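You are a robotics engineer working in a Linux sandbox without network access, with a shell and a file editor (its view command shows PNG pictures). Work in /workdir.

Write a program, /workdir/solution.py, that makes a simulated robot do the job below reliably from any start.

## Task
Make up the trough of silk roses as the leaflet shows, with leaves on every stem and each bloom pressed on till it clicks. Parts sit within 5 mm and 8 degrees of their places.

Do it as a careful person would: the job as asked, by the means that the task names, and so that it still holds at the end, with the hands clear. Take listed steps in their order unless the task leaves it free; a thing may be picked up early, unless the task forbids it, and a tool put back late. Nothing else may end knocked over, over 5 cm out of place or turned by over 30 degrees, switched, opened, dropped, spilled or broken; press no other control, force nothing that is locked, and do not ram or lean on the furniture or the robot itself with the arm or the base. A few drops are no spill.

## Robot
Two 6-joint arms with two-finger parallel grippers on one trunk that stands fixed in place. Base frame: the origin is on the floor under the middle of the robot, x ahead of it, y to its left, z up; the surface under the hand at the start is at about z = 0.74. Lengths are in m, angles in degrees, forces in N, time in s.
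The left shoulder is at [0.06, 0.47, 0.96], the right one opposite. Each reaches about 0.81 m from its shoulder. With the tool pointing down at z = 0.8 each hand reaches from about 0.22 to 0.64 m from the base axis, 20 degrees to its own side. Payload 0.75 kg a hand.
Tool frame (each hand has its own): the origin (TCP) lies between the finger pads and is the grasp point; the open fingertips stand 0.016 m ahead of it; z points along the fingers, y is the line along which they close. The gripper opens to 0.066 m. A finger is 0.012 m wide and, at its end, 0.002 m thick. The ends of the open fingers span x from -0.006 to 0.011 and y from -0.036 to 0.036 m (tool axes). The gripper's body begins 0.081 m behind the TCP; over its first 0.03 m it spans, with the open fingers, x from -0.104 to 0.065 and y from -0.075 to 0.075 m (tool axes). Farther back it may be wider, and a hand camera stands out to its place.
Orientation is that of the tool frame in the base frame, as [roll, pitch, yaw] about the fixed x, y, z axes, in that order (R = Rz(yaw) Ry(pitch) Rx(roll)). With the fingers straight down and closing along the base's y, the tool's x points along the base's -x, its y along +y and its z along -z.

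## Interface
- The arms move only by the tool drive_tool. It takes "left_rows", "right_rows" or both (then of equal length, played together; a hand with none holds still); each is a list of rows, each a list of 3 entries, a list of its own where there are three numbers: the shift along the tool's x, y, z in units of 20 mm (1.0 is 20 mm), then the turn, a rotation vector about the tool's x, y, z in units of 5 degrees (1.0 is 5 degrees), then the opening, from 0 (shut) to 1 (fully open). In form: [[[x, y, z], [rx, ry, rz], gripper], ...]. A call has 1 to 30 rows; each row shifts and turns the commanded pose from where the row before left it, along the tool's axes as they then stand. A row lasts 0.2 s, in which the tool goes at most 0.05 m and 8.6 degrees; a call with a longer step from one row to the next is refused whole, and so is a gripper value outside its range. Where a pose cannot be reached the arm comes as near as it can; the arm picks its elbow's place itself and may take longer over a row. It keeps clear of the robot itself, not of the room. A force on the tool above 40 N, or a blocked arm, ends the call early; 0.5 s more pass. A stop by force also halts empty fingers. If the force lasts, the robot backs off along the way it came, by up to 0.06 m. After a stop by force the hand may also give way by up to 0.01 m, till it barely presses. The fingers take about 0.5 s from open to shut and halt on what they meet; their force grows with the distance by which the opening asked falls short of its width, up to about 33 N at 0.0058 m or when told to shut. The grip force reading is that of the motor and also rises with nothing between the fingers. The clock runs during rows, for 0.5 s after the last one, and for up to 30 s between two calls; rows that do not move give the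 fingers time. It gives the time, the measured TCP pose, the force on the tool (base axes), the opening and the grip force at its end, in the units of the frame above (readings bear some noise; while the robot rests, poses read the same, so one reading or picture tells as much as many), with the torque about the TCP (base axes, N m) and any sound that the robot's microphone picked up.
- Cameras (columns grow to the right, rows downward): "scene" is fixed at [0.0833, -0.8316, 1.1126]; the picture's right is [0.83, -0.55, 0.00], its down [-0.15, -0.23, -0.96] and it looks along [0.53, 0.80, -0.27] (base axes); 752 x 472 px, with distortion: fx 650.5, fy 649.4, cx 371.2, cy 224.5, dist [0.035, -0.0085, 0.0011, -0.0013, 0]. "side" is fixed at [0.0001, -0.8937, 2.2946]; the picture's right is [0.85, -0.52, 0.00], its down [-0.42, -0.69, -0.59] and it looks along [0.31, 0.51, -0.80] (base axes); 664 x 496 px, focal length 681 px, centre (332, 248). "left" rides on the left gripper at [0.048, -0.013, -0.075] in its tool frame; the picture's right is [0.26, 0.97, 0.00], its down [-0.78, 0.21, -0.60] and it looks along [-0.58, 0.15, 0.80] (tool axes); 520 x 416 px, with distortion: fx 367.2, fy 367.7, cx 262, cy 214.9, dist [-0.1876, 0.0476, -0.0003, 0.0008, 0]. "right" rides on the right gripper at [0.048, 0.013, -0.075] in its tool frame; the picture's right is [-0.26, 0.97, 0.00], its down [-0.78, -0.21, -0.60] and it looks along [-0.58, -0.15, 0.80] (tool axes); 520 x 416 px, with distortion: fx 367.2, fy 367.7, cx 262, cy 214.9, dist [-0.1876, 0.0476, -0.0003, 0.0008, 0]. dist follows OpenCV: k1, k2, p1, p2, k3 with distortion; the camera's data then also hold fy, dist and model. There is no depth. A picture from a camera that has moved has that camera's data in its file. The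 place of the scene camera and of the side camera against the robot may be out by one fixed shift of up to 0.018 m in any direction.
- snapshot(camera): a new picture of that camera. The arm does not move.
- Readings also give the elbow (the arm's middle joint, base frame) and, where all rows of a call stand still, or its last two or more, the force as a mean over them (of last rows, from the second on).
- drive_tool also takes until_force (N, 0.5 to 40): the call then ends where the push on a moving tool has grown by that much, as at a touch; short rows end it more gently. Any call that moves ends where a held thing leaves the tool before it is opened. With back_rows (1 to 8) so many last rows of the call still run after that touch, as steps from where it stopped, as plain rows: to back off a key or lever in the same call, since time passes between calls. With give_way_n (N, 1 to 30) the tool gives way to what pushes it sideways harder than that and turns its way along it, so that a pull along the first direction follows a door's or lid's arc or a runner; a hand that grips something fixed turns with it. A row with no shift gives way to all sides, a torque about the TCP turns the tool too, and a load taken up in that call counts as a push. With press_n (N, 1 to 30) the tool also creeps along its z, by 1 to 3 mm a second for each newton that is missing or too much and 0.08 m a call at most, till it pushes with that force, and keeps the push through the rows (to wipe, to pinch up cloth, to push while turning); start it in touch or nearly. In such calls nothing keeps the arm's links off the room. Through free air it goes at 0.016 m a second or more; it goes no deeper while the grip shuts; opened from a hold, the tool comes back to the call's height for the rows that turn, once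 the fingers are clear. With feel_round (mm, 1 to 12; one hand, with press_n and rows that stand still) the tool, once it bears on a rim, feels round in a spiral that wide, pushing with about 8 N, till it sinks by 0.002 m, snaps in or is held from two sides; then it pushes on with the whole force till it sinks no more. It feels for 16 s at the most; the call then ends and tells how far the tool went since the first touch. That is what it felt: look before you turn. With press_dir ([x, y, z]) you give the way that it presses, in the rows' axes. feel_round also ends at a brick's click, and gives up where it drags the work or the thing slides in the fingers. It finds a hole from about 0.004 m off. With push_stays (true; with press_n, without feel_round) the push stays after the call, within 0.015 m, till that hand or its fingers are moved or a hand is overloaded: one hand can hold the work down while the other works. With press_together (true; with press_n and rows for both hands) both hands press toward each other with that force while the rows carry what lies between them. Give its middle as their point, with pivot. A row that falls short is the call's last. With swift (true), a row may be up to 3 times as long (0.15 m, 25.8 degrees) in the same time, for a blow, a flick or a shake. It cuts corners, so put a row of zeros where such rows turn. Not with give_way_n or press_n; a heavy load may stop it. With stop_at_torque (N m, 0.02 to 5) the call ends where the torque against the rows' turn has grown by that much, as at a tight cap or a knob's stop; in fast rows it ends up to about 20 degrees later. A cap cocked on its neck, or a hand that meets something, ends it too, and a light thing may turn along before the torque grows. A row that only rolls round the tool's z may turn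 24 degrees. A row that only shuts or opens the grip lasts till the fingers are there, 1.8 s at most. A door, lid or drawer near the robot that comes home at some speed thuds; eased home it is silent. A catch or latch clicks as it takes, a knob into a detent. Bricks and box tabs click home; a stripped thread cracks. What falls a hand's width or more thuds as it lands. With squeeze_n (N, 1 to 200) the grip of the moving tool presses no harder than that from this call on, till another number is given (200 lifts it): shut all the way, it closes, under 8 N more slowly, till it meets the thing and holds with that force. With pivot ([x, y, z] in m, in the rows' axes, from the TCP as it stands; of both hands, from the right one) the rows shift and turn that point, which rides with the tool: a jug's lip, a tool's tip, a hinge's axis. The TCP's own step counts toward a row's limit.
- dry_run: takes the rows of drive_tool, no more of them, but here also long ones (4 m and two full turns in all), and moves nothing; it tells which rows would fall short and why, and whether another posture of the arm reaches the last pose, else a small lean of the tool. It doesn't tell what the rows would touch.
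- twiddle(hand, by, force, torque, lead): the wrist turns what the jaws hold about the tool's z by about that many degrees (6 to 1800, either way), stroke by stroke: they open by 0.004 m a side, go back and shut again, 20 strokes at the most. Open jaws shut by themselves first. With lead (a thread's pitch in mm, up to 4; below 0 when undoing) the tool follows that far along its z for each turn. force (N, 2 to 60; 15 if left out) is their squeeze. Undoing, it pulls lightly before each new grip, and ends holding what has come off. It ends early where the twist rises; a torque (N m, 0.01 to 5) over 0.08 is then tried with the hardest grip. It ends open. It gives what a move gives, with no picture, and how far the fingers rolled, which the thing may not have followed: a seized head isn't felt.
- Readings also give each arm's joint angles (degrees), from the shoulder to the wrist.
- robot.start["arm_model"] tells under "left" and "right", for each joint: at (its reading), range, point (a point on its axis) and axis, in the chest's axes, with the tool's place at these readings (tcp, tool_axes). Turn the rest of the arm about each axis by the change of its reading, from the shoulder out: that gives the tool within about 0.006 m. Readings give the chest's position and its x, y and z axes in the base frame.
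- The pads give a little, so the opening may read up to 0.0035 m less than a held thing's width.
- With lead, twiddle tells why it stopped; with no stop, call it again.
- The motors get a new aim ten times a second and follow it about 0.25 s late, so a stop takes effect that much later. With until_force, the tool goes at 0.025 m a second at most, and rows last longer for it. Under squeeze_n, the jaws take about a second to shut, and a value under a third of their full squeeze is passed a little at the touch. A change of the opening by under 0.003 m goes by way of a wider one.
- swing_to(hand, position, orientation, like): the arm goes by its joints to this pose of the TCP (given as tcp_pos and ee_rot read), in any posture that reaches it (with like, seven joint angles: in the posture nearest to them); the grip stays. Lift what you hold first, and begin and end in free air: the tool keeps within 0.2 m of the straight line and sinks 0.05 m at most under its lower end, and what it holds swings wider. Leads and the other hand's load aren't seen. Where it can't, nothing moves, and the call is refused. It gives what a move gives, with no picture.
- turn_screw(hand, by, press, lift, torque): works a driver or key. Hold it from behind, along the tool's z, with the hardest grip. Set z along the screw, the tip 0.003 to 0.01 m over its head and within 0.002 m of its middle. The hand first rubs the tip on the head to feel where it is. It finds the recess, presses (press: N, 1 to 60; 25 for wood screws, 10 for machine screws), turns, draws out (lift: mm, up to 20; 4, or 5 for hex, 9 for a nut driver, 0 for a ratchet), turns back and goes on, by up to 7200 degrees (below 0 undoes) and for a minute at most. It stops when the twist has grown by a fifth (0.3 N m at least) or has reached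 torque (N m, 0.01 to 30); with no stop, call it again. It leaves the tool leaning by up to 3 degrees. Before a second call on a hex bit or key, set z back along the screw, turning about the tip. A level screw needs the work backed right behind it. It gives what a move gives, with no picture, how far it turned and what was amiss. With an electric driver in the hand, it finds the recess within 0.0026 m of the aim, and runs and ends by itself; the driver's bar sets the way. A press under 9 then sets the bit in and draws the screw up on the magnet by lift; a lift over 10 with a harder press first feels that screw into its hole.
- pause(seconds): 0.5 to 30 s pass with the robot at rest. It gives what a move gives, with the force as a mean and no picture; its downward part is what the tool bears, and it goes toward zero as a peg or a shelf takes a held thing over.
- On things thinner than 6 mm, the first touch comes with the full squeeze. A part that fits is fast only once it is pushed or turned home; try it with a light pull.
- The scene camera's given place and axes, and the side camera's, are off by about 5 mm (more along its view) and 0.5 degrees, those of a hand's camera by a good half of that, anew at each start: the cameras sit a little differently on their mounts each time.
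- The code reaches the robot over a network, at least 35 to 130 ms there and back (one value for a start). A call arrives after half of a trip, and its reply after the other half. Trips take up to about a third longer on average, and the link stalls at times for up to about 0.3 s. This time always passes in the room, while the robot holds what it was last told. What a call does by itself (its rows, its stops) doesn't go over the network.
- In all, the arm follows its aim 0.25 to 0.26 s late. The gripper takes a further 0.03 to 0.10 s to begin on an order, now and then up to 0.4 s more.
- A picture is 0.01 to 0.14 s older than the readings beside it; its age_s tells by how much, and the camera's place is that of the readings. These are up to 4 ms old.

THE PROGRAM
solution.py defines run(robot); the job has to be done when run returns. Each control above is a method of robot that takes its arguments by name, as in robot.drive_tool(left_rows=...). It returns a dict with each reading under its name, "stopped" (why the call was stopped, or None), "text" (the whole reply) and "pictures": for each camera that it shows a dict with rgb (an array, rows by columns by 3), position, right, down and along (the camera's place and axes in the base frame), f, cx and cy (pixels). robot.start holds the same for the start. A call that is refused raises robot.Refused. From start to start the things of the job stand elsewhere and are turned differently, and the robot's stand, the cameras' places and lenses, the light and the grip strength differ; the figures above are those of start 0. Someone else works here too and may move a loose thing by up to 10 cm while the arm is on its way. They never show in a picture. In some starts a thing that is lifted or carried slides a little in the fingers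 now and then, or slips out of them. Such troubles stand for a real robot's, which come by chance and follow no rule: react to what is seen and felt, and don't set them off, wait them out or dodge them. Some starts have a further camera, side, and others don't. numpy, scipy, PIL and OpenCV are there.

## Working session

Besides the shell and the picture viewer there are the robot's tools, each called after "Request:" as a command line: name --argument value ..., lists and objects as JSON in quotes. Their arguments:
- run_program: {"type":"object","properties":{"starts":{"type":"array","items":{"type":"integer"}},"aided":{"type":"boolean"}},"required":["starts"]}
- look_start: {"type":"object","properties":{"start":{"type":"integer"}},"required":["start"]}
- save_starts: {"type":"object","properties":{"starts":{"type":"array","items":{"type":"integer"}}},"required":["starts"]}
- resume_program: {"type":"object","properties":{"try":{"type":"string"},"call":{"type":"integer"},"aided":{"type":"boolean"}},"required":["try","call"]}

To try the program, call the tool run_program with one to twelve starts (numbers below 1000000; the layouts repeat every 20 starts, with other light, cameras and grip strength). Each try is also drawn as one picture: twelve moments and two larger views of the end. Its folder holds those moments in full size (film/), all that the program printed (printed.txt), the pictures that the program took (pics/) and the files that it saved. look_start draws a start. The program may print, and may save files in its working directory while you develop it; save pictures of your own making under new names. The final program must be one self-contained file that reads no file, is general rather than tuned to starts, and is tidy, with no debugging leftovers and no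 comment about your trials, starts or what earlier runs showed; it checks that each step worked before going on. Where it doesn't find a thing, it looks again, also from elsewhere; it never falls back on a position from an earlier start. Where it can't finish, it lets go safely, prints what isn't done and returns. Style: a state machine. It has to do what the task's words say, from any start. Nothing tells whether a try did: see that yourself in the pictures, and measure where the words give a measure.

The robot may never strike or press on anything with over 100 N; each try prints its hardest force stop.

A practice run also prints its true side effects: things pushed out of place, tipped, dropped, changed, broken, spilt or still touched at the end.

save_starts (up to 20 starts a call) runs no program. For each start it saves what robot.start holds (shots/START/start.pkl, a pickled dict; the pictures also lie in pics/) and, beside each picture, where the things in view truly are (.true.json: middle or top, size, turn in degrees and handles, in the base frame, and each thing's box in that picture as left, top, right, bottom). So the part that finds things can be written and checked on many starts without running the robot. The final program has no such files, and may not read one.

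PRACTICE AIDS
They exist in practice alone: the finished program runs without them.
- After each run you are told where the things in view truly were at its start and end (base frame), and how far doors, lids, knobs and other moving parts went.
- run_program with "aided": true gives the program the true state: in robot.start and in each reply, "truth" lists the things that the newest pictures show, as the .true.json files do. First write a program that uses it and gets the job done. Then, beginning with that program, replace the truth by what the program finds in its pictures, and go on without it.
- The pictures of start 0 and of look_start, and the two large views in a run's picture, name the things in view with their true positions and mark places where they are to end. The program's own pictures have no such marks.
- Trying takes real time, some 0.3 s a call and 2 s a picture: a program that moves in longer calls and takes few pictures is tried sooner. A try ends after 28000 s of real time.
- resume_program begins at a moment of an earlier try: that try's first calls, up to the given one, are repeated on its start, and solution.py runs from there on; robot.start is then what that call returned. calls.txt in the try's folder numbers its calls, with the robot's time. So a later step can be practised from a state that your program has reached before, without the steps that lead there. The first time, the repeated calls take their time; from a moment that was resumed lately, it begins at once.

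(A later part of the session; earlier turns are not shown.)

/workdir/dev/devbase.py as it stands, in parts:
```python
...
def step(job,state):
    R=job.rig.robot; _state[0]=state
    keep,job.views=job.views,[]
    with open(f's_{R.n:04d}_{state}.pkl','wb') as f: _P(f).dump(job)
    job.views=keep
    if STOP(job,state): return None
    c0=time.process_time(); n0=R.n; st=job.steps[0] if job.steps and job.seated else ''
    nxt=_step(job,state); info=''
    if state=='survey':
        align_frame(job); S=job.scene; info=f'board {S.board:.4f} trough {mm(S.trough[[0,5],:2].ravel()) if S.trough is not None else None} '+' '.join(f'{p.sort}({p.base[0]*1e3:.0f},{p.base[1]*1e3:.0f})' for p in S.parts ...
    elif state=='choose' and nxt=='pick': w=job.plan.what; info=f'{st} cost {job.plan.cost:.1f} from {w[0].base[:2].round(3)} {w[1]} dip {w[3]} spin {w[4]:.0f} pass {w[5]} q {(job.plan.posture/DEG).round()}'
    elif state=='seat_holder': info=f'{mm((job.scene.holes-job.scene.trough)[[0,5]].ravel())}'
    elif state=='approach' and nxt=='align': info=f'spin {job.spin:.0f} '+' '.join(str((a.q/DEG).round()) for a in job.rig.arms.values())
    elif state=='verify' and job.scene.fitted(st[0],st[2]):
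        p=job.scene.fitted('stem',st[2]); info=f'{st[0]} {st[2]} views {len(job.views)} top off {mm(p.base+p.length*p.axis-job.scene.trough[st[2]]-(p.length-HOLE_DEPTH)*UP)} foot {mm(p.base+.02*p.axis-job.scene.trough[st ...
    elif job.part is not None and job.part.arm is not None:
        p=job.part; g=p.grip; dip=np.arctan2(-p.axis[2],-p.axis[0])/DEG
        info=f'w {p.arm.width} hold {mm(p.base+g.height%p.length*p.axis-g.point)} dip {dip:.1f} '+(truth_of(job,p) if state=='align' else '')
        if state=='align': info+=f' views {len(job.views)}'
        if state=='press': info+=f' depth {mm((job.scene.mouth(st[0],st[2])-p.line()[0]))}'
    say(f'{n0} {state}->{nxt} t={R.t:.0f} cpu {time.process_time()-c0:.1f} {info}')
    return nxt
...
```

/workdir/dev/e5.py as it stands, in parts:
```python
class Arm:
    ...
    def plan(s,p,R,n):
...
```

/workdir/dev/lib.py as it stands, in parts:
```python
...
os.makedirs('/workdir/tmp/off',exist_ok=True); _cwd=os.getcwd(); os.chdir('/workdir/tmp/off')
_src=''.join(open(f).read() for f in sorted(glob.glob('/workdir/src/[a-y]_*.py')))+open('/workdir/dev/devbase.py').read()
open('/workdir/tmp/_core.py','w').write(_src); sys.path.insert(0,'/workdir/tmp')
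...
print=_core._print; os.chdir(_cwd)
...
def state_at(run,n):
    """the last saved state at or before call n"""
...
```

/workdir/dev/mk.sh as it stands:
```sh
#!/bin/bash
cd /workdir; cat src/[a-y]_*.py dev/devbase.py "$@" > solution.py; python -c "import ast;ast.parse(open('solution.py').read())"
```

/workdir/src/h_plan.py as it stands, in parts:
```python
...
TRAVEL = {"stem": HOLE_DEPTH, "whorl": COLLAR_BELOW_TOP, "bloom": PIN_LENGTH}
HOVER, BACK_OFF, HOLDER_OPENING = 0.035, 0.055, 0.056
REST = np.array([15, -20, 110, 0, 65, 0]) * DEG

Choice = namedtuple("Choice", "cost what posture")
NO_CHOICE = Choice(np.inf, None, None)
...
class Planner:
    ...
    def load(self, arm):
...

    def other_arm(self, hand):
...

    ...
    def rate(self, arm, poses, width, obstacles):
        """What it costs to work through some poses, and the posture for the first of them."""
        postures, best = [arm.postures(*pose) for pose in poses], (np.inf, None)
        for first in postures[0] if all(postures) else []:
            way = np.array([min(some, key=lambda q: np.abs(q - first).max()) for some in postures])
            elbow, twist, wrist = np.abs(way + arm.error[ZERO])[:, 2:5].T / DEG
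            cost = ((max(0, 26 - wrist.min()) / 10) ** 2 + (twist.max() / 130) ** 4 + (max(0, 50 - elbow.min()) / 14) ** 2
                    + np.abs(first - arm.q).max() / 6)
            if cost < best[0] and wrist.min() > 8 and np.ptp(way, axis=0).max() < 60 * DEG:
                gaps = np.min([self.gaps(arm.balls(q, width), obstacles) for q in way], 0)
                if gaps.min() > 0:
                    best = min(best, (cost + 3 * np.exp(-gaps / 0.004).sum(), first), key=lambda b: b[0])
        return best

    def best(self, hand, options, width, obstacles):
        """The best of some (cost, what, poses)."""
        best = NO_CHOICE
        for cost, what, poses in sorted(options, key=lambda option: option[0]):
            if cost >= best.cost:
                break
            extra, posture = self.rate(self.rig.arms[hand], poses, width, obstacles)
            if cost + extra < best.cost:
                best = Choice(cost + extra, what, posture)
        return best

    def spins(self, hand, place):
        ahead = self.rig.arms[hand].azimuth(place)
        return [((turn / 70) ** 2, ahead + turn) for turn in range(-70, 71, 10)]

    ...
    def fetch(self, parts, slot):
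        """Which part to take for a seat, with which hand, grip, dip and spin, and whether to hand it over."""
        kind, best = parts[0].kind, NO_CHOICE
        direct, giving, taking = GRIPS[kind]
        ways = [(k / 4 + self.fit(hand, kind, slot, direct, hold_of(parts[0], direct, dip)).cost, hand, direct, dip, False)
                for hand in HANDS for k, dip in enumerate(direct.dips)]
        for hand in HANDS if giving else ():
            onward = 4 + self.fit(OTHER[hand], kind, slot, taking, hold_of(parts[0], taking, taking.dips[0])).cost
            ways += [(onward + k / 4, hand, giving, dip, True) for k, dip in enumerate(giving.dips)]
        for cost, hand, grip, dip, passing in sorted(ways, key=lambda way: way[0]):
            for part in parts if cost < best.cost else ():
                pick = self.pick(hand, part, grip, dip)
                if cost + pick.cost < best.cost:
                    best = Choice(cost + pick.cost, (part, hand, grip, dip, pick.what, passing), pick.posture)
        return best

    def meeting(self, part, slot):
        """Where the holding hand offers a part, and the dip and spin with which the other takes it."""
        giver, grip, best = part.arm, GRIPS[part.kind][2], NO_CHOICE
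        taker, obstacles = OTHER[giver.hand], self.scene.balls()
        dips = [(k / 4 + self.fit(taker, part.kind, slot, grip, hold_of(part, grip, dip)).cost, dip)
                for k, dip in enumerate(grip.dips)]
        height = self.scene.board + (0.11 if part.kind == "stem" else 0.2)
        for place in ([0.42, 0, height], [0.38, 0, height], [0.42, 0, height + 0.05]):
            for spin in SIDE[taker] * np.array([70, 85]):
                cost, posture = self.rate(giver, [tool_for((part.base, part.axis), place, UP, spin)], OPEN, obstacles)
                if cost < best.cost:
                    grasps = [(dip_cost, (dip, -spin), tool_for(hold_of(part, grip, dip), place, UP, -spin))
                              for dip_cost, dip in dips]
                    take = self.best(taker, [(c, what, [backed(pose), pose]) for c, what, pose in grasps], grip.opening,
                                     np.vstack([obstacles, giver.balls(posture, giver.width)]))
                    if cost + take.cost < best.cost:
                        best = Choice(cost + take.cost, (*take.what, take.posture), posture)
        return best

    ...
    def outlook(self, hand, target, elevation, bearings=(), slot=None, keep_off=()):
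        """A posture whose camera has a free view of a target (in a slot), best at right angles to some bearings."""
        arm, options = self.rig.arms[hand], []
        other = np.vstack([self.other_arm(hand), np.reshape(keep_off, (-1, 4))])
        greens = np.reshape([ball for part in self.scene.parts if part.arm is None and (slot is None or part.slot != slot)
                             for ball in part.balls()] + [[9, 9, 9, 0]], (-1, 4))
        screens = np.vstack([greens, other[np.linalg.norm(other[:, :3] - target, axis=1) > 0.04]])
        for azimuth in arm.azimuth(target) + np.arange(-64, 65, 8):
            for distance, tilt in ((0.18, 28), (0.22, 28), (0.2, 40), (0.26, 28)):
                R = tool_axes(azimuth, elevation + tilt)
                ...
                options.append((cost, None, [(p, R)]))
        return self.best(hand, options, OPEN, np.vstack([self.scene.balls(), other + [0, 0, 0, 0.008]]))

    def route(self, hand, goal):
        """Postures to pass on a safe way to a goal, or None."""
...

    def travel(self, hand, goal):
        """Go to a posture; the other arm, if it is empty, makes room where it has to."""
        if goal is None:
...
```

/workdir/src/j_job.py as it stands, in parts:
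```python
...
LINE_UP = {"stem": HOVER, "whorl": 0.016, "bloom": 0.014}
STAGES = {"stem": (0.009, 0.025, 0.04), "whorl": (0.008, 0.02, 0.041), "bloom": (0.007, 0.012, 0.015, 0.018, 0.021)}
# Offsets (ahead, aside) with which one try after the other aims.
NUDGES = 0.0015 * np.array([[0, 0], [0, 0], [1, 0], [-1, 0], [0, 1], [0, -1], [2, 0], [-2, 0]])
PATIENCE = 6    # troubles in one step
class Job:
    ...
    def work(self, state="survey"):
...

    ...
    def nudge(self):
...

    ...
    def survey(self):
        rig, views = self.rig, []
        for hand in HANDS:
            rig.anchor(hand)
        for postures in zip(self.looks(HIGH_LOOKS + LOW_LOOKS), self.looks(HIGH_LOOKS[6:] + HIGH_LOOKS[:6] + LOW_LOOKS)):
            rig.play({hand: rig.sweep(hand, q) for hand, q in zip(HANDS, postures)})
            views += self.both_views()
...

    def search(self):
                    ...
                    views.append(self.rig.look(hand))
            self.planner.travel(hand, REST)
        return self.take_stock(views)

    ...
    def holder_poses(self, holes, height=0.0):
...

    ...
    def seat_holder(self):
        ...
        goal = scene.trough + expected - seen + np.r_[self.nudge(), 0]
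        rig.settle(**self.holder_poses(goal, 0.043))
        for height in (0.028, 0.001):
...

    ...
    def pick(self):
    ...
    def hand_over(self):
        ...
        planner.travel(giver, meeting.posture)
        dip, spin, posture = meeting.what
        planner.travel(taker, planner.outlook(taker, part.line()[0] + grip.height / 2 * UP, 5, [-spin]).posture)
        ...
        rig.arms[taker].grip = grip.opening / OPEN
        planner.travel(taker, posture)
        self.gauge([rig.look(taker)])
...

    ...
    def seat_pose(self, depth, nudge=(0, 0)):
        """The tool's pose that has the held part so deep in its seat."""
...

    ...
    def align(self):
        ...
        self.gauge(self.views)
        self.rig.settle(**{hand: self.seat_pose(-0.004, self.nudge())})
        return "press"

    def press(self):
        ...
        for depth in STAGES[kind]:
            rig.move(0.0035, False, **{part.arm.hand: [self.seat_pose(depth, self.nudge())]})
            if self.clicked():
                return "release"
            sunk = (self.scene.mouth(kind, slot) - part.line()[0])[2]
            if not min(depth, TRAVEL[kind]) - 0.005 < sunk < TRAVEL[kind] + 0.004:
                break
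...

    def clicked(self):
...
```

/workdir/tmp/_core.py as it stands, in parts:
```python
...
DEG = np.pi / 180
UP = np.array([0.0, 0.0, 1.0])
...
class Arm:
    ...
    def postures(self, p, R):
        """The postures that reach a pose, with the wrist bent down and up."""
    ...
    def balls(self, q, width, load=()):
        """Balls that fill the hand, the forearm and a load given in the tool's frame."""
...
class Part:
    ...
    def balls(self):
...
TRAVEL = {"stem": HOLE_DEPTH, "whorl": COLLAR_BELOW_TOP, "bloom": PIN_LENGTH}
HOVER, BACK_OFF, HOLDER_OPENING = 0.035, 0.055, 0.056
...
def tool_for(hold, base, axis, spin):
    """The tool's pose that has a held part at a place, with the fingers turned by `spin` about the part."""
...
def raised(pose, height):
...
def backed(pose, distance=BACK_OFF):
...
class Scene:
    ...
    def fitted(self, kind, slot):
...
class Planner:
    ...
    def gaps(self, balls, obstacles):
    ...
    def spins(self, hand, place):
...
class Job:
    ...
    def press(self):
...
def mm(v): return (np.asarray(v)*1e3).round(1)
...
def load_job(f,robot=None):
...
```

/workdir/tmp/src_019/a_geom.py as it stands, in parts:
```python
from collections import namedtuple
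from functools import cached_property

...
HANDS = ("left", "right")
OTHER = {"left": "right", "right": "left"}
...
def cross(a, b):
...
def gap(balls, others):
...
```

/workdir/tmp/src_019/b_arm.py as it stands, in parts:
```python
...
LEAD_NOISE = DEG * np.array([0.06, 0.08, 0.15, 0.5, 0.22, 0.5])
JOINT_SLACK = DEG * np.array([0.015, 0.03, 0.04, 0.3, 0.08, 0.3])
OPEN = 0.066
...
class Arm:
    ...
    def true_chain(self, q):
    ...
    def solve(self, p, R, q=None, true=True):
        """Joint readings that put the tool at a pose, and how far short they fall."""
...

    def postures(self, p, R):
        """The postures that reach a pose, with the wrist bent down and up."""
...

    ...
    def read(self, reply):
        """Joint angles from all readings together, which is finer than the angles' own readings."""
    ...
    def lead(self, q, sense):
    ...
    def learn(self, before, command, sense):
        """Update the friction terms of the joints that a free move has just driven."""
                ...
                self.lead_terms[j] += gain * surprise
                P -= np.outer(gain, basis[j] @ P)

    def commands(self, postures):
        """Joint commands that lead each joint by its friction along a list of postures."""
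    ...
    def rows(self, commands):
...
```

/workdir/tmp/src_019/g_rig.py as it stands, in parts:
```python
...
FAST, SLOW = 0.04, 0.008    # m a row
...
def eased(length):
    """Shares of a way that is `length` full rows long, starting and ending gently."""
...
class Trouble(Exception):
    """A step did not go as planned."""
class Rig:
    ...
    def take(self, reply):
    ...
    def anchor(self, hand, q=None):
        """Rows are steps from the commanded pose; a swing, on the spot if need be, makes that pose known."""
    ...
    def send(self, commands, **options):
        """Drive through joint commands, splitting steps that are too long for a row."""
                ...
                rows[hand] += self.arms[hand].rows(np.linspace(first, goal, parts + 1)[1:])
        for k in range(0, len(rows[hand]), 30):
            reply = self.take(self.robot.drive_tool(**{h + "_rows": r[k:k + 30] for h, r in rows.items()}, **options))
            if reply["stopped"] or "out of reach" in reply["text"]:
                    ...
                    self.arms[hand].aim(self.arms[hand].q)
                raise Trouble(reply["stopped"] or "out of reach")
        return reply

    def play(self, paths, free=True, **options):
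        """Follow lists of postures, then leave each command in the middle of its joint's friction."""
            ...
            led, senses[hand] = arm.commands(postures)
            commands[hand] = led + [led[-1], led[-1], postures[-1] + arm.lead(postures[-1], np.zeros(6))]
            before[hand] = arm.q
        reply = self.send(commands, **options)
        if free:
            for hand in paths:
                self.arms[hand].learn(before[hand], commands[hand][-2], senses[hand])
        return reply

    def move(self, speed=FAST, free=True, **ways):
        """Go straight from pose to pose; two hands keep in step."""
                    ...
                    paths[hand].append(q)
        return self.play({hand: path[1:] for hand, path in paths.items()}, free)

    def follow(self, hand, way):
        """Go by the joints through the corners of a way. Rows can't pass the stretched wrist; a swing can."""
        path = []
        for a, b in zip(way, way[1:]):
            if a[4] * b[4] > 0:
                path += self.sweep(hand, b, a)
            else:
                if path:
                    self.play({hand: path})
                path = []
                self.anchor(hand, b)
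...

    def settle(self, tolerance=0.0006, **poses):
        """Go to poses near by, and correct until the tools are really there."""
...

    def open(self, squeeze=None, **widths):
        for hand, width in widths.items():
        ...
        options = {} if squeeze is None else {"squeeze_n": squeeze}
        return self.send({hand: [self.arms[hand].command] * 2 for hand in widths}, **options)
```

```bash
cd /workdir/dev; ls -d ../runs/01[89]*; time python d5.py 019.100 019.101 019.102 019.103 019.104 019.105 2>&1 | tail -40
```

```text
../runs/018_start12
../runs/018_start13
../runs/018_start6
../runs/018_start7
../runs/018_start8
../runs/018_start9
../runs/019_start100
../runs/019_start101
../runs/019_start102
../runs/019_start103
../runs/019_start104
../runs/019_start105
019.104 145 verify stem 5 views 0 err [nan nan nan] lean 0.0
019.104 172 verify stem 1 views 0 err [nan nan nan] lean 0.0
019.104 209 verify stem 4 views 0 err [nan nan nan] lean 0.0
019.104 238 verify stem 2 views 0 err [nan nan nan] lean 0.0
019.104 273 verify stem 3 views 0 err [nan nan nan] lean 0.0
019.104 301 verify whorl 0 views 0 err [nan nan nan] lean 0.0
019.104 328 verify whorl 5 views 0 err [nan nan nan] lean 0.0
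019.104 355 verify whorl 1 views 0 err [nan nan nan] lean 0.0
019.104 383 verify whorl 4 views 0 err [nan nan nan] lean 0.0
019.104 408 verify whorl 2 views 0 err [nan nan nan] lean 0.0
019.104 437 verify whorl 3 views 0 err [nan nan nan] lean 0.0
019.104 472 verify bloom 0 views 0 err [nan nan nan] lean 0.0
019.104 536 verify bloom 1 views 0 err [nan nan nan] lean 0.0
019.104 642 verify bloom 4 views 0 err [nan nan nan] lean 0.0
019.104 677 verify bloom 2 views 0 err [nan nan nan] lean 0.0
019.105 101 verify stem 0 views 0 err [nan nan nan] lean 0.0
019.105 139 verify stem 5 views 0 err [nan nan nan] lean 0.0
019.105 164 verify stem 1 views 0 err [nan nan nan] lean 0.0
019.105 207 verify stem 4 views 0 err [nan nan nan] lean 0.0
019.105 234 verify stem 2 views 0 err [nan nan nan] lean 0.0
019.105 260 verify stem 3 views 0 err [nan nan nan] lean 0.0
019.105 289 verify whorl 0 views 0 err [nan nan nan] lean 0.0
019.105 319 verify whorl 5 views 0 err [nan nan nan] lean 0.0
019.105 347 verify whorl 1 views 0 err [nan nan nan] lean 0.0
019.105 378 verify whorl 4 views 0 err [nan nan nan] lean 0.0
019.105 406 verify whorl 2 views 0 err [nan nan nan] lean 0.0
019.105 431 verify whorl 3 views 0 err [nan nan nan] lean 0.0
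019.105 466 verify bloom 0 views 0 err [nan nan nan] lean 0.0
019.105 490 verify bloom 5 views 0 err [nan nan nan] lean 0.0
019.105 528 verify bloom 1 views 0 err [nan nan nan] lean 0.0
019.105 551 verify bloom 4 views 0 err [nan nan nan] lean 0.0
019.105 590 verify bloom 2 views 0 err [nan nan nan] lean 0.0
019.105 797 verify bloom 5 views 0 err [nan nan nan] lean 0.0
019.105 807 verify bloom 5 views 0 err [nan nan nan] lean 0.0
019.105 819 verify bloom 5 views 0 err [nan nan nan] lean 0.0
alignbloom 52 views [ 0 14 38] mean [nan nan nan] sd [nan nan nan]
alignwhorl 38 views [ 0  0 38] mean [nan nan nan] sd [nan nan nan]
verifybloom 111 views [42 27 42] mean [nan nan nan] sd [nan nan nan]
verifystem 36 views [36  0  0] mean [nan nan nan] sd [nan nan nan]
verifywhorl 36 views [36  0  0] mean [nan nan nan] sd [nan nan nan]
real	0m12.156s
user	0m10.490s
sys	0m0.708s
```

```bash
cd /workdir/dev; python - <<'EOF'
from lib import *
job=state_at('022.111',684); pl=job.planner; part=job.part; arm=part.arm; kind,_,slot=job.steps[0]
mouth=job.scene.mouth(kind,slot); obs=job.scene.balls([job.scene.fitted('stem',slot)])
for cost,spin in pl.spins('left',mouth):
    pose=tool_for((part.base,part.axis),mouth,UP,spin); home=raised(pose,-TRAVEL[kind]); P=[raised(pose,HOVER),pose,home,backed(home,.025),backed(home)]
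    Q=[arm.postures(*p) for p in P]; out=f'{spin:.0f} {[len(q) for q in Q]}'
    if all(Q):
        for first in Q[0]:
            way=np.array([min(s,key=lambda q:np.abs(q-first).max()) for s in Q]); G=[pl.gaps(arm.balls(q,part.grip.opening),obs) for q in way]
            out+=f' | {(first/DEG).round()} {mm([g.min() for g in G])} {[int(g.argmin()) for g in G]}'
    print(out)
for p in job.scene.parts:
    if p.slot is not None and p.kind=='stem': print(p.slot,mm(p.base+p.length*p.axis-job.scene.trough[p.slot]))
print(len(arm.hull))
A=[]
for d in sorted(glob.glob('/workdir/runs/022_start*')):
    if d[-3:] in('108','115'): continue
    for f in sorted(glob.glob(d+'/s_*press.pkl'))[::3]:
        j=load_job(f); A+=[a.lead_terms/DEG for a in j.rig.arms.values()]
A=np.array(A); print('min\n',A.min(0).round(2),'\nmax\n',A.max(0).round(2),'\nmean\n',A.mean(0).round(2))
EOF
```

```text
-109 [0, 0, 0, 0, 0]
-99 [0, 0, 0, 0, 0]
-89 [2, 0, 0, 0, 2]
-79 [2, 2, 2, 2, 2] | [  24.   51.   64.  120.   65. -124.] [ -4.4 -27.8 -36.6 -24.  -18.7] [61, 65, 65, 57, 22] | [ 24.  51.  64. -60. -64.  56.] [ -4.4 -27.9 -36.7 -23.8 -18.6] [61, 65, 65, 57, 22]
-69 [2, 2, 2, 2, 2] | [  27.   46.   74.  131.   59. -136.] [  0.4 -17.7 -19.6 -22.3 -23. ] [22, 21, 65, 57, 1] | [ 27.  46.  74. -49. -58.  44.] [  0.3 -17.7 -19.7 -22.2 -22.9] [22, 21, 65, 57, 1]
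-59 [2, 2, 2, 2, 2] | [  30.   42.   82.  145.   54. -149.] [ -0.3 -16.4 -20.  -22.5  -9.2] [22, 21, 59, 59, 8] | [ 30.  42.  82. -35. -53.  31.] [ -0.4 -16.4 -20.1 -22.6  -9.2] [22, 21, 59, 59, 22]
-49 [2, 2, 1, 1, 1] | [  34.   40.   86.  162.   50. -163.] [ -1.2 -18.  -17.8 -16.9  -8. ] [22, 21, 59, 59, 8] | [ 34.  40.  86. -18. -49.  17.] [ -1.4 -18.1 -17.8 -16.9  -8. ] [22, 21, 59, 59, 8]
-39 [1, 1, 1, 1, 1] | [ 38.  39.  87.   0. -48.   2.] [  1.3 -18.2 -16.7 -13.4  -5.4] [22, 21, 20, 14, 2]
-29 [1, 1, 1, 1, 1] | [ 43.  40.  86.  18. -49. -14.] [  1.4 -15.6 -14.6  -8.8   2.5] [22, 19, 17, 8, 2]
-19 [2, 2, 2, 2, 2] | [  46.   42.   82. -145.   54.  152.] [  5.1 -10.6 -10.6  -2.   11.2] [22, 19, 15, 8, 2] | [ 46.  42.  82.  35. -52. -28.] [  5.  -10.4 -10.5  -2.   11.3] [22, 19, 15, 8, 2]
-9 [2, 2, 2, 2, 2] | [  50.   45.   75. -130.   59.  139.] [10.9 -6.  -5.4  4.6 20. ] [22, 16, 15, 9, 2] | [ 50.  45.  75.  50. -58. -41.] [10.8 -5.9 -5.2  4.7 20.1] [22, 16, 15, 9, 2]
1 [2, 2, 2, 2, 2] | [  52.   50.   65. -119.   65.  127.] [17.3 -0.3  0.8 10.1 25.6] [19, 16, 15, 6, 27] | [ 52.  50.  65.  61. -64. -53.] [17.3 -0.2  0.9 10.2 25.6] [19, 16, 15, 6, 27]
11 [2, 0, 0, 0, 2]
21 [0, 0, 0, 0, 0]
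31 [0, 0, 0, 0, 0]
4 [ -3.3   2.8 128.9]
1 [ -3.6  -3.3 128.9]
3 [ -2.   -1.2 158.9]
2 [  6.7   4.1 159.8]
5 [ 1.8 -0.8 99. ]
0 [ 1.  -0.5 99. ]
67
min
 [[-0.21  0.    0.07  0.  ]
 [-0.58 -0.18  0.31  0.04]
 [-0.33 -0.12  0.15  0.01]
 [-0.22 -1.26  0.07  0.  ]
 [-0.27 -0.46  0.09  0.  ]
 [-0.27  0.    0.19  0.  ]] 
max
 [[ 0.2   0.    0.21  0.  ]
 [ 0.19 -0.1   0.78  0.11]
 [ 0.46 -0.05  0.39  0.08]
 [ 0.31 -0.72  0.15  0.  ]
 [ 0.18  0.17  0.3   0.  ]
 [ 0.22  0.    0.27  0.  ]] 
mean
 [[-0.    0.    0.14  0.  ]
 [-0.16 -0.14  0.56  0.07]
 [ 0.   -0.09  0.26  0.03]
 [ 0.   -0.98  0.12  0.  ]
 [-0.04 -0.24  0.17  0.  ]
 [-0.01  0.    0.23  0.  ]]
```

```bash
cd /workdir; cp -r src tmp/src_022; python - <<'EOF'
import re
def sub(f,a,b,n=1):
    s=open(f).read(); assert s.count(a)>=1,(f,a); assert n!=1 or s.count(a)==1,(f,a,s.count(a)); open(f,'w').write(s.replace(a,b))
B,G,H,J='src/b_arm.py','src/g_rig.py','src/h_plan.py','src/j_job.py'
sub(B,'''    def postures(self, p, R):''','''    def shifted(self, point, place):
        """Joint readings that bring a point of the tool to a place near by, with the wrist as it is."""
        q = self.q.copy()
        for _ in range(4):
            p, R, points, axes = self.true_chain(q)
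            now = p + R @ point
            q[:3] += np.linalg.solve(cross(axes[:3], now - points[:3]).T, place - now)
        return q

    def postures(self, p, R):''')
sub(B,'''                P -= np.outer(gain, basis[j] @ P)
''','''                P -= np.outer(gain, basis[j] @ P)
        self.lead_terms[:, 0] = np.clip(self.lead_terms[:, 0], -LEAD_DRIFT, LEAD_DRIFT)
''')
sub(B,'''JOINT_SLACK =''','''LEAD_DRIFT = DEG * np.array([0.22, 0.65, 0.55, 0.4, 0.35, 0.35])
JOINT_SLACK =''')
sub(G,'''    def play(self, paths, free=True, **options):''','''    def play(self, paths, free=True, wrist=True):''')
sub(G,'''            commands[hand] = led + [led[-1], led[-1], postures[-1] + arm.lead(postures[-1], np.zeros(6))]
            before[hand] = arm.q
        reply = self.send(commands, **options)
''','''            commands[hand] = np.array(led + [led[-1], led[-1], postures[-1] + arm.lead(postures[-1], np.zeros(6))])
            if not wrist:
                commands[hand][:, 3:] = arm.command[3:]
            before[hand] = arm.q
        self.send(commands)
''')
sub(G,'''                self.arms[hand].learn(before[hand], commands[hand][-2], senses[hand])
        return reply
''','''                self.arms[hand].learn(before[hand], commands[hand][-2], senses[hand])
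''')
sub(G,'''        return self.play({hand: path[1:] for hand, path in paths.items()}, free)
''','''        self.play({hand: path[1:] for hand, path in paths.items()}, free)

    def inch(self, speed, free, point, **poses):
        """Bring a point of each tool to where some poses near by have it. The wrist sticks and slips, so it stays still."""
        paths = {}
        for hand, pose in poses.items():
            arm = self.arms[hand]
            start, goal = (p + R @ point for p, R in (arm.pose(), pose))
            shares = eased(np.linalg.norm(goal - start) / speed)
            paths[hand] = [arm.shifted(point, start + share * (goal - start)) for share in shares]
        self.play(paths, free, wrist=False)
''')
s=open(G).read(); a=s.index('    def settle('); b=s.index('    def open(')
open(G,'w').write(s[:a]+'''    def settle(self, tolerance, point=np.zeros(3), **poses):
        """Go to poses near by, and correct until a point of each tool is really there."""
        self.move(SLOW, **{hand: [pose] for hand, pose in poses.items()})
        for _ in range(3):
            now = {hand: self.arms[hand].pose() for hand in poses}
            misses = [now[hand][0] - p + (now[hand][1] - R) @ point for hand, (p, R) in poses.items()]
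            if np.linalg.norm(np.multiply(misses, [1, 1, 0.5]), axis=1).max() < tolerance:
                break
            self.inch(SLOW, True, point, **poses)
            tolerance *= 1.25

'''+s[b:])
sub(G,'''        return self.send({hand: [self.arms[hand].command] * 2''','''        self.send({hand: [self.arms[hand].command] * 2''')
sub(G,'''                raise Trouble(reply["stopped"] or "out of reach")
        return reply
''','''                raise Trouble(reply["stopped"] or "out of reach")
''')
# planner
sub(H,'''"cost what posture")''','''"cost what postures")''')
sub(H,'''"""What it costs to work through some poses, and the posture for the first of them."""''','''"""What it costs to work through some poses, and the postures for them."""''')
sub(H,'''                if gaps.min() > 0:
                    best = min(best, (cost + 3 * np.exp(-gaps / 0.004).sum(), first), key=lambda b: b[0])''','''                if gaps.min() > -0.003:
                    best = min(best, (cost + 3 * np.exp(-gaps / 0.004).sum(), way), key=lambda b: b[0])''')
sub(H,'''            extra, posture = self.rate(self.rig.arms[hand], poses, width, obstacles)
            if cost + extra < best.cost:
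                best = Choice(cost + extra, what, posture)''','''            extra, postures = self.rate(self.rig.arms[hand], poses, width, obstacles)
            if cost + extra < best.cost:
                best = Choice(cost + extra, what, postures)''')
sub(H,'range(-70, 71, 10)','range(-70, 71, 7)')
sub(H,'passing), pick.posture)','passing), pick.postures)')
sub(H,'cost, posture = self.rate(giver','cost, postures = self.rate(giver')
sub(H,'giver.balls(posture, giver.width)','giver.balls(postures[0], giver.width)')
sub(H,'(*take.what, take.posture), posture)','(*take.what, take.postures), postures)')
sub(H,'other + [0, 0, 0, 0.008]','other + [0, 0, 0, ARMS_APART + 0.003]')
sub(H,'HOVER, BACK_OFF, HOLDER_OPENING = 0.035, 0.055, 0.056','HOVER, BACK_OFF, HOLDER_OPENING, ARMS_APART = 0.035, 0.055, 0.056, 0.01')
s=open(H).read(); a=s.index('    def travel(')
open(H,'w').write(s[:a]+'''    def travel(self, hand, postures):
        """Go to the first of the postures for some work; the other arm, if it is empty, makes room for way and work."""
        if postures is None:
            raise Trouble(f"no posture of the {hand} arm fits")
        way, other = self.route(hand, postures[0]), OTHER[hand]
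        room = min(gap(self.rig.arms[hand].balls(q, OPEN), self.other_arm(hand)) for q in postures)
        if (way is None or room < ARMS_APART) and not self.load(self.rig.arms[other]):
            if (aside := self.route(other, REST)) is not None:
                self.rig.follow(other, aside)
                way = self.route(hand, postures[0])
        if way is None:
            raise Trouble(f"no free way for the {hand} arm")
        self.rig.follow(hand, way)


''')
s=open(J).read(); s=re.sub(r'\.posture\b','.postures',s); s=s.replace('travel(hand, REST)','travel(hand, [REST])').replace('dip, spin, posture = meeting','dip, spin, postures = meeting').replace('travel(taker, posture)','travel(taker, postures)'); open(J,'w').write(s)
sub(J,'rig.settle(**self.holder_poses(goal, 0.043))','rig.settle(0.0006, **self.holder_poses(goal, 0.043))')
sub(J,'self.rig.settle(**{hand: self.seat_pose(-0.004, self.nudge())})','self.rig.settle(0.0005, self.part.base, **{hand: self.seat_pose(-0.004, self.nudge())})')
sub(J,'''            rig.move(0.0035, False, **{part.arm.hand: [self.seat_pose(depth, self.nudge())]})
            if self.clicked():''','''            pose = self.seat_pose(depth, self.nudge())
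            if depth == STAGES[kind][0]:
                rig.inch(0.0035, False, part.base, **{part.arm.hand: pose})
            else:
                rig.move(0.0035, False, **{part.arm.hand: [pose]})
            if self.clicked():''')
sub(J,'if not min(depth, TRAVEL[kind]) - 0.005 < sunk','if not 0.7 * min(depth, TRAVEL[kind]) - 0.0025 < sunk')
sub(J,'(0.007, 0.012, 0.015, 0.018, 0.021)','(0.007, 0.012, 0.015, 0.018, 0.021, 0.024, 0.027)')
sub(J,'[[0, 0], [0, 0], [1, 0], [-1, 0], [0, 1], [0, -1], [2, 0], [-2, 0]]','[[0, 0], [-0.5, 0], [-1, 1], [1, 0], [-2, 0], [0, -1], [0, 1.5], [2, 0], [-1, -1.5]]')
sub(J,'''        for hand in HANDS:
            rig.anchor(hand)
        if not self.calibrated:''','''        for hand in HANDS:
            with suppress(rig.robot.Refused):
                rig.anchor(hand)
        if not self.calibrated:''')
sub('src/a_geom.py','from functools','from contextlib import suppress\nfrom functools')
sub(G,'''        for k in range(0, len(rows[hand]), 30):
''','''        for k in range(0, len(rows[hand]), 30):
''')
sub('dev/devbase.py','(job.plan.posture/DEG)','(job.plan.postures[0]/DEG)')
EOF
cat dev/fake.py; grep -n "posture\b" src/j_job.py
```

```text
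"""Kinematic stand-in: runs the job from a saved state with the pictures bypassed."""
from lib import *
import _core as C
class Fake:
    class Refused(Exception): pass
    def __init__(s,job):
        import copy
        s.job=job; s.A={h:copy.deepcopy(a) for h,a in job.rig.arms.items()}; s.t=0; s.start={}; s.worst={}
    def reply(s,text=''):
        r=dict(t=round(s.t,1),stopped=None,text=text,truth=[])
        for h,a in s.A.items():
            p,R=a.chain(a.q)[:2]; q=np.zeros(7); q[JOINTS]=a.q/DEG; w=a.grip*.066; J=s.job
            if a.grip==0:
                if J.holds: w=.04
                elif J.steps[0][0]=='bloom': w=.011 if R[2,2]>0 else .048
                else: w=.004 if J.steps[0][0]=='stem' else .012
            r.update({h+'_tcp_pos':p,h+'_ee_rot':Rotation.from_matrix(R).as_euler('xyz',degrees=True),h+'_joint angles':q,h+'_gripper_width':w,h+'_wrist_force':[0,0,0],h+'_grip_force':0})
        return r
    def go(s,a,p,R):
        c,e=a.solve(p,R,a.command,true=False); assert e<.003,('reach',a.hand,p)
        if np.abs(c-a.command).max()>25*DEG: say('joint jump',a.hand,(a.command/DEG).round(),(c/DEG).round())
        a.command=c; a.commanded=p,R
        for _ in range(2): a.q=np.clip(a.q,c-a.lead(a.q,np.ones(6)),c-a.lead(a.q,-np.ones(6)))
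    def drive_tool(s,left_rows=None,right_rows=None,**kw):
        n=len(left_rows or right_rows); assert n<=30
        for k in range(n):
            for h,rows in(('left',left_rows),('right',right_rows)):
                if not rows: continue
                a=s.A[h]; d,w,g=rows[k]; assert np.linalg.norm(d)<=2.5 and np.linalg.norm(w)<=1.72; p,R=a.commanded; s.go(a,p+R@d*.02,R@rot(np.array(w)*5*DEG)); a.grip=g
        s.t+=.2*n+.6; return s.reply()
    def swing_to(s,hand,position,orientation,like=None):
        a=s.A[hand]; a.command=np.array(like)[JOINTS]*DEG; s.go(a,np.array(position),Rotation.from_euler('xyz',orientation,degrees=True).as_matrix()); return s.reply()
    def pause(s,seconds): return s.reply()
def bypass():
    C.Rig.look=lambda rig,h:type('V',(),dict(p=rig.arms[h].camera(rig.arms[h].q)[0])); C.sight_rose=lambda s,hole,v,c:(s.put(hole-HOLE_DEPTH*UP,unit([.02*np.random.rand()*2,.01,1]) if c else UP),len(v))[1]; C.sight_part=lambda *a:[1]; C.adjust_row=lambda v,h,s:(h,6); C.Job.spot=lambda *a:True; C.Job.gauge=lambda *a:None; C.Job.sight_stem=lambda *a:[1]
    C.Rig.heard=lambda rig,*w:'snap' in w and rig.robot.r.job.spin is not None and rig.robot.r.job.part.line()[0][2]<rig.robot.r.job.scene.mouth('bloom',rig.robot.r.job.steps[0][2])[2]-.01
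if __name__=='__main__':
    f=sorted(glob.glob(rundir(sys.argv[1])+f'/s_{int(sys.argv[2]):04d}_*'))[0]; job=load_job(f); os.chdir('/workdir/tmp/off'); [os.remove(x) for x in glob.glob('s_*')]
    job.scene.parts=[p for p in job.scene.parts if not(p.kind=='bloom' and p.base[1]>0)]; job.scene.note_stands(); job.steps=list(STEPS); job.views=[]; job.calibrated=True; job.rounds=list(LEANING[:2]); job.leaning=np.inf; job.touched=True; job.bias=np.zeros(3)
    job.rig.robot=Spy(Fake(job)); bypass()
    try: job.work(os.path.basename(f)[7:-4])
    finally: os.system('grep -v "align->\\|press->\\|release->\\|verify->" /workdir/tmp/off/log.txt | cut -c1-150')
```

```bash
cd /workdir/dev; ls ../runs/022_start109 | grep s_00 | head -4; time python fake.py 022.109 56 2>&1 | grep -v "choose->\|pick->\|approach->" | tail -30; cd ..; dev/mk.sh dev/x0.py
```

```text
s_0000_survey.pkl
s_0056_grip_holder.pkl
s_0064_seat_holder.pkl
s_0076_choose.pkl
421 straighten->release t=957 cpu 0.4 w 0.011 hold [0.  0.  0.1] dip -12.0 
431 straighten->release t=970 cpu 0.3 w 0.011 hold [0.  0.  0.1] dip -12.0 
439 straighten->release t=983 cpu 0.3 w 0.011 hold [0.  0.  0.1] dip -12.0 
447 straighten->release t=996 cpu 0.2 w 0.011 hold [0.  0.  0.1] dip -12.0 
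459 straighten->release t=1028 cpu 3.0 w 0.011 hold [0.  0.  0.1] dip -12.0 
474 straighten->release t=1061 cpu 0.7 w 0.011 hold [ 0.  0. -0.] dip -12.0 
485 straighten->release t=1074 cpu 0.2 w 0.011 hold [-0.  0.  0.] dip -12.0 
497 straighten->release t=1104 cpu 0.5 w 0.011 hold [0. 0. 0.] dip -12.0 
507 straighten->release t=1116 cpu 0.2 w 0.011 hold [-0.  0.  0.] dip -12.0 
515 straighten->release t=1129 cpu 0.2 w 0.011 hold [-0.  0.  0.] dip -12.0 
525 straighten->release t=1156 cpu 0.9 w 0.011 hold [ 0.  0. -0.] dip -12.0 
535 straighten->release t=1169 cpu 0.2 w 0.011 hold [ 0.  0. -0.] dip -12.0 
544 straighten->release t=1183 cpu 0.2 w 0.011 hold [-0.  0.  0.] dip -12.0 
559 straighten->release t=1220 cpu 3.3 w 0.011 hold [0.  0.  0.1] dip -12.0 
570 straighten->release t=1233 cpu 0.2 w 0.011 hold [0.  0.  0.1] dip -12.0 
578 straighten->release t=1246 cpu 0.2 w 0.011 hold [0.  0.  0.1] dip -12.0 
586 straighten->release t=1259 cpu 0.2 w 0.011 hold [0.  0.  0.1] dip -12.0 
599 straighten->release t=1292 cpu 0.4 w 0.011 hold [0.  0.  0.1] dip -12.0 
609 straighten->release t=1305 cpu 0.2 w 0.011 hold [0.  0.  0.1] dip -12.0 
617 straighten->release t=1318 cpu 0.2 w 0.011 hold [0.  0.  0.1] dip -12.0 
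625 straighten->release t=1331 cpu 0.2 w 0.011 hold [0.  0.  0.1] dip -12.0 
633 straighten->release t=1345 cpu 0.2 w 0.011 hold [0.  0.  0.1] dip -12.0 
641 straighten->release t=1358 cpu 0.2 w 0.011 hold [0.  0.  0.1] dip -12.0 
653 straighten->release t=1390 cpu 2.7 w 0.011 hold [0.  0.  0.1] dip -12.0 
664 straighten->release t=1402 cpu 0.2 w 0.011 hold [0.  0.  0.1] dip -12.0 
672 straighten->release t=1415 cpu 0.2 w 0.011 hold [0.  0.  0.1] dip -12.0 
686 straighten->release t=1452 cpu 0.8 w 0.011 hold [0. 0. 0.] dip -12.0 
697 finish->report t=1467 cpu 0.2 
PRINT Not done: rose 3 upright
702 report->None t=1467 cpu 0.0 
real	1m16.983s
user	1m15.049s
sys	0m1.847s
```

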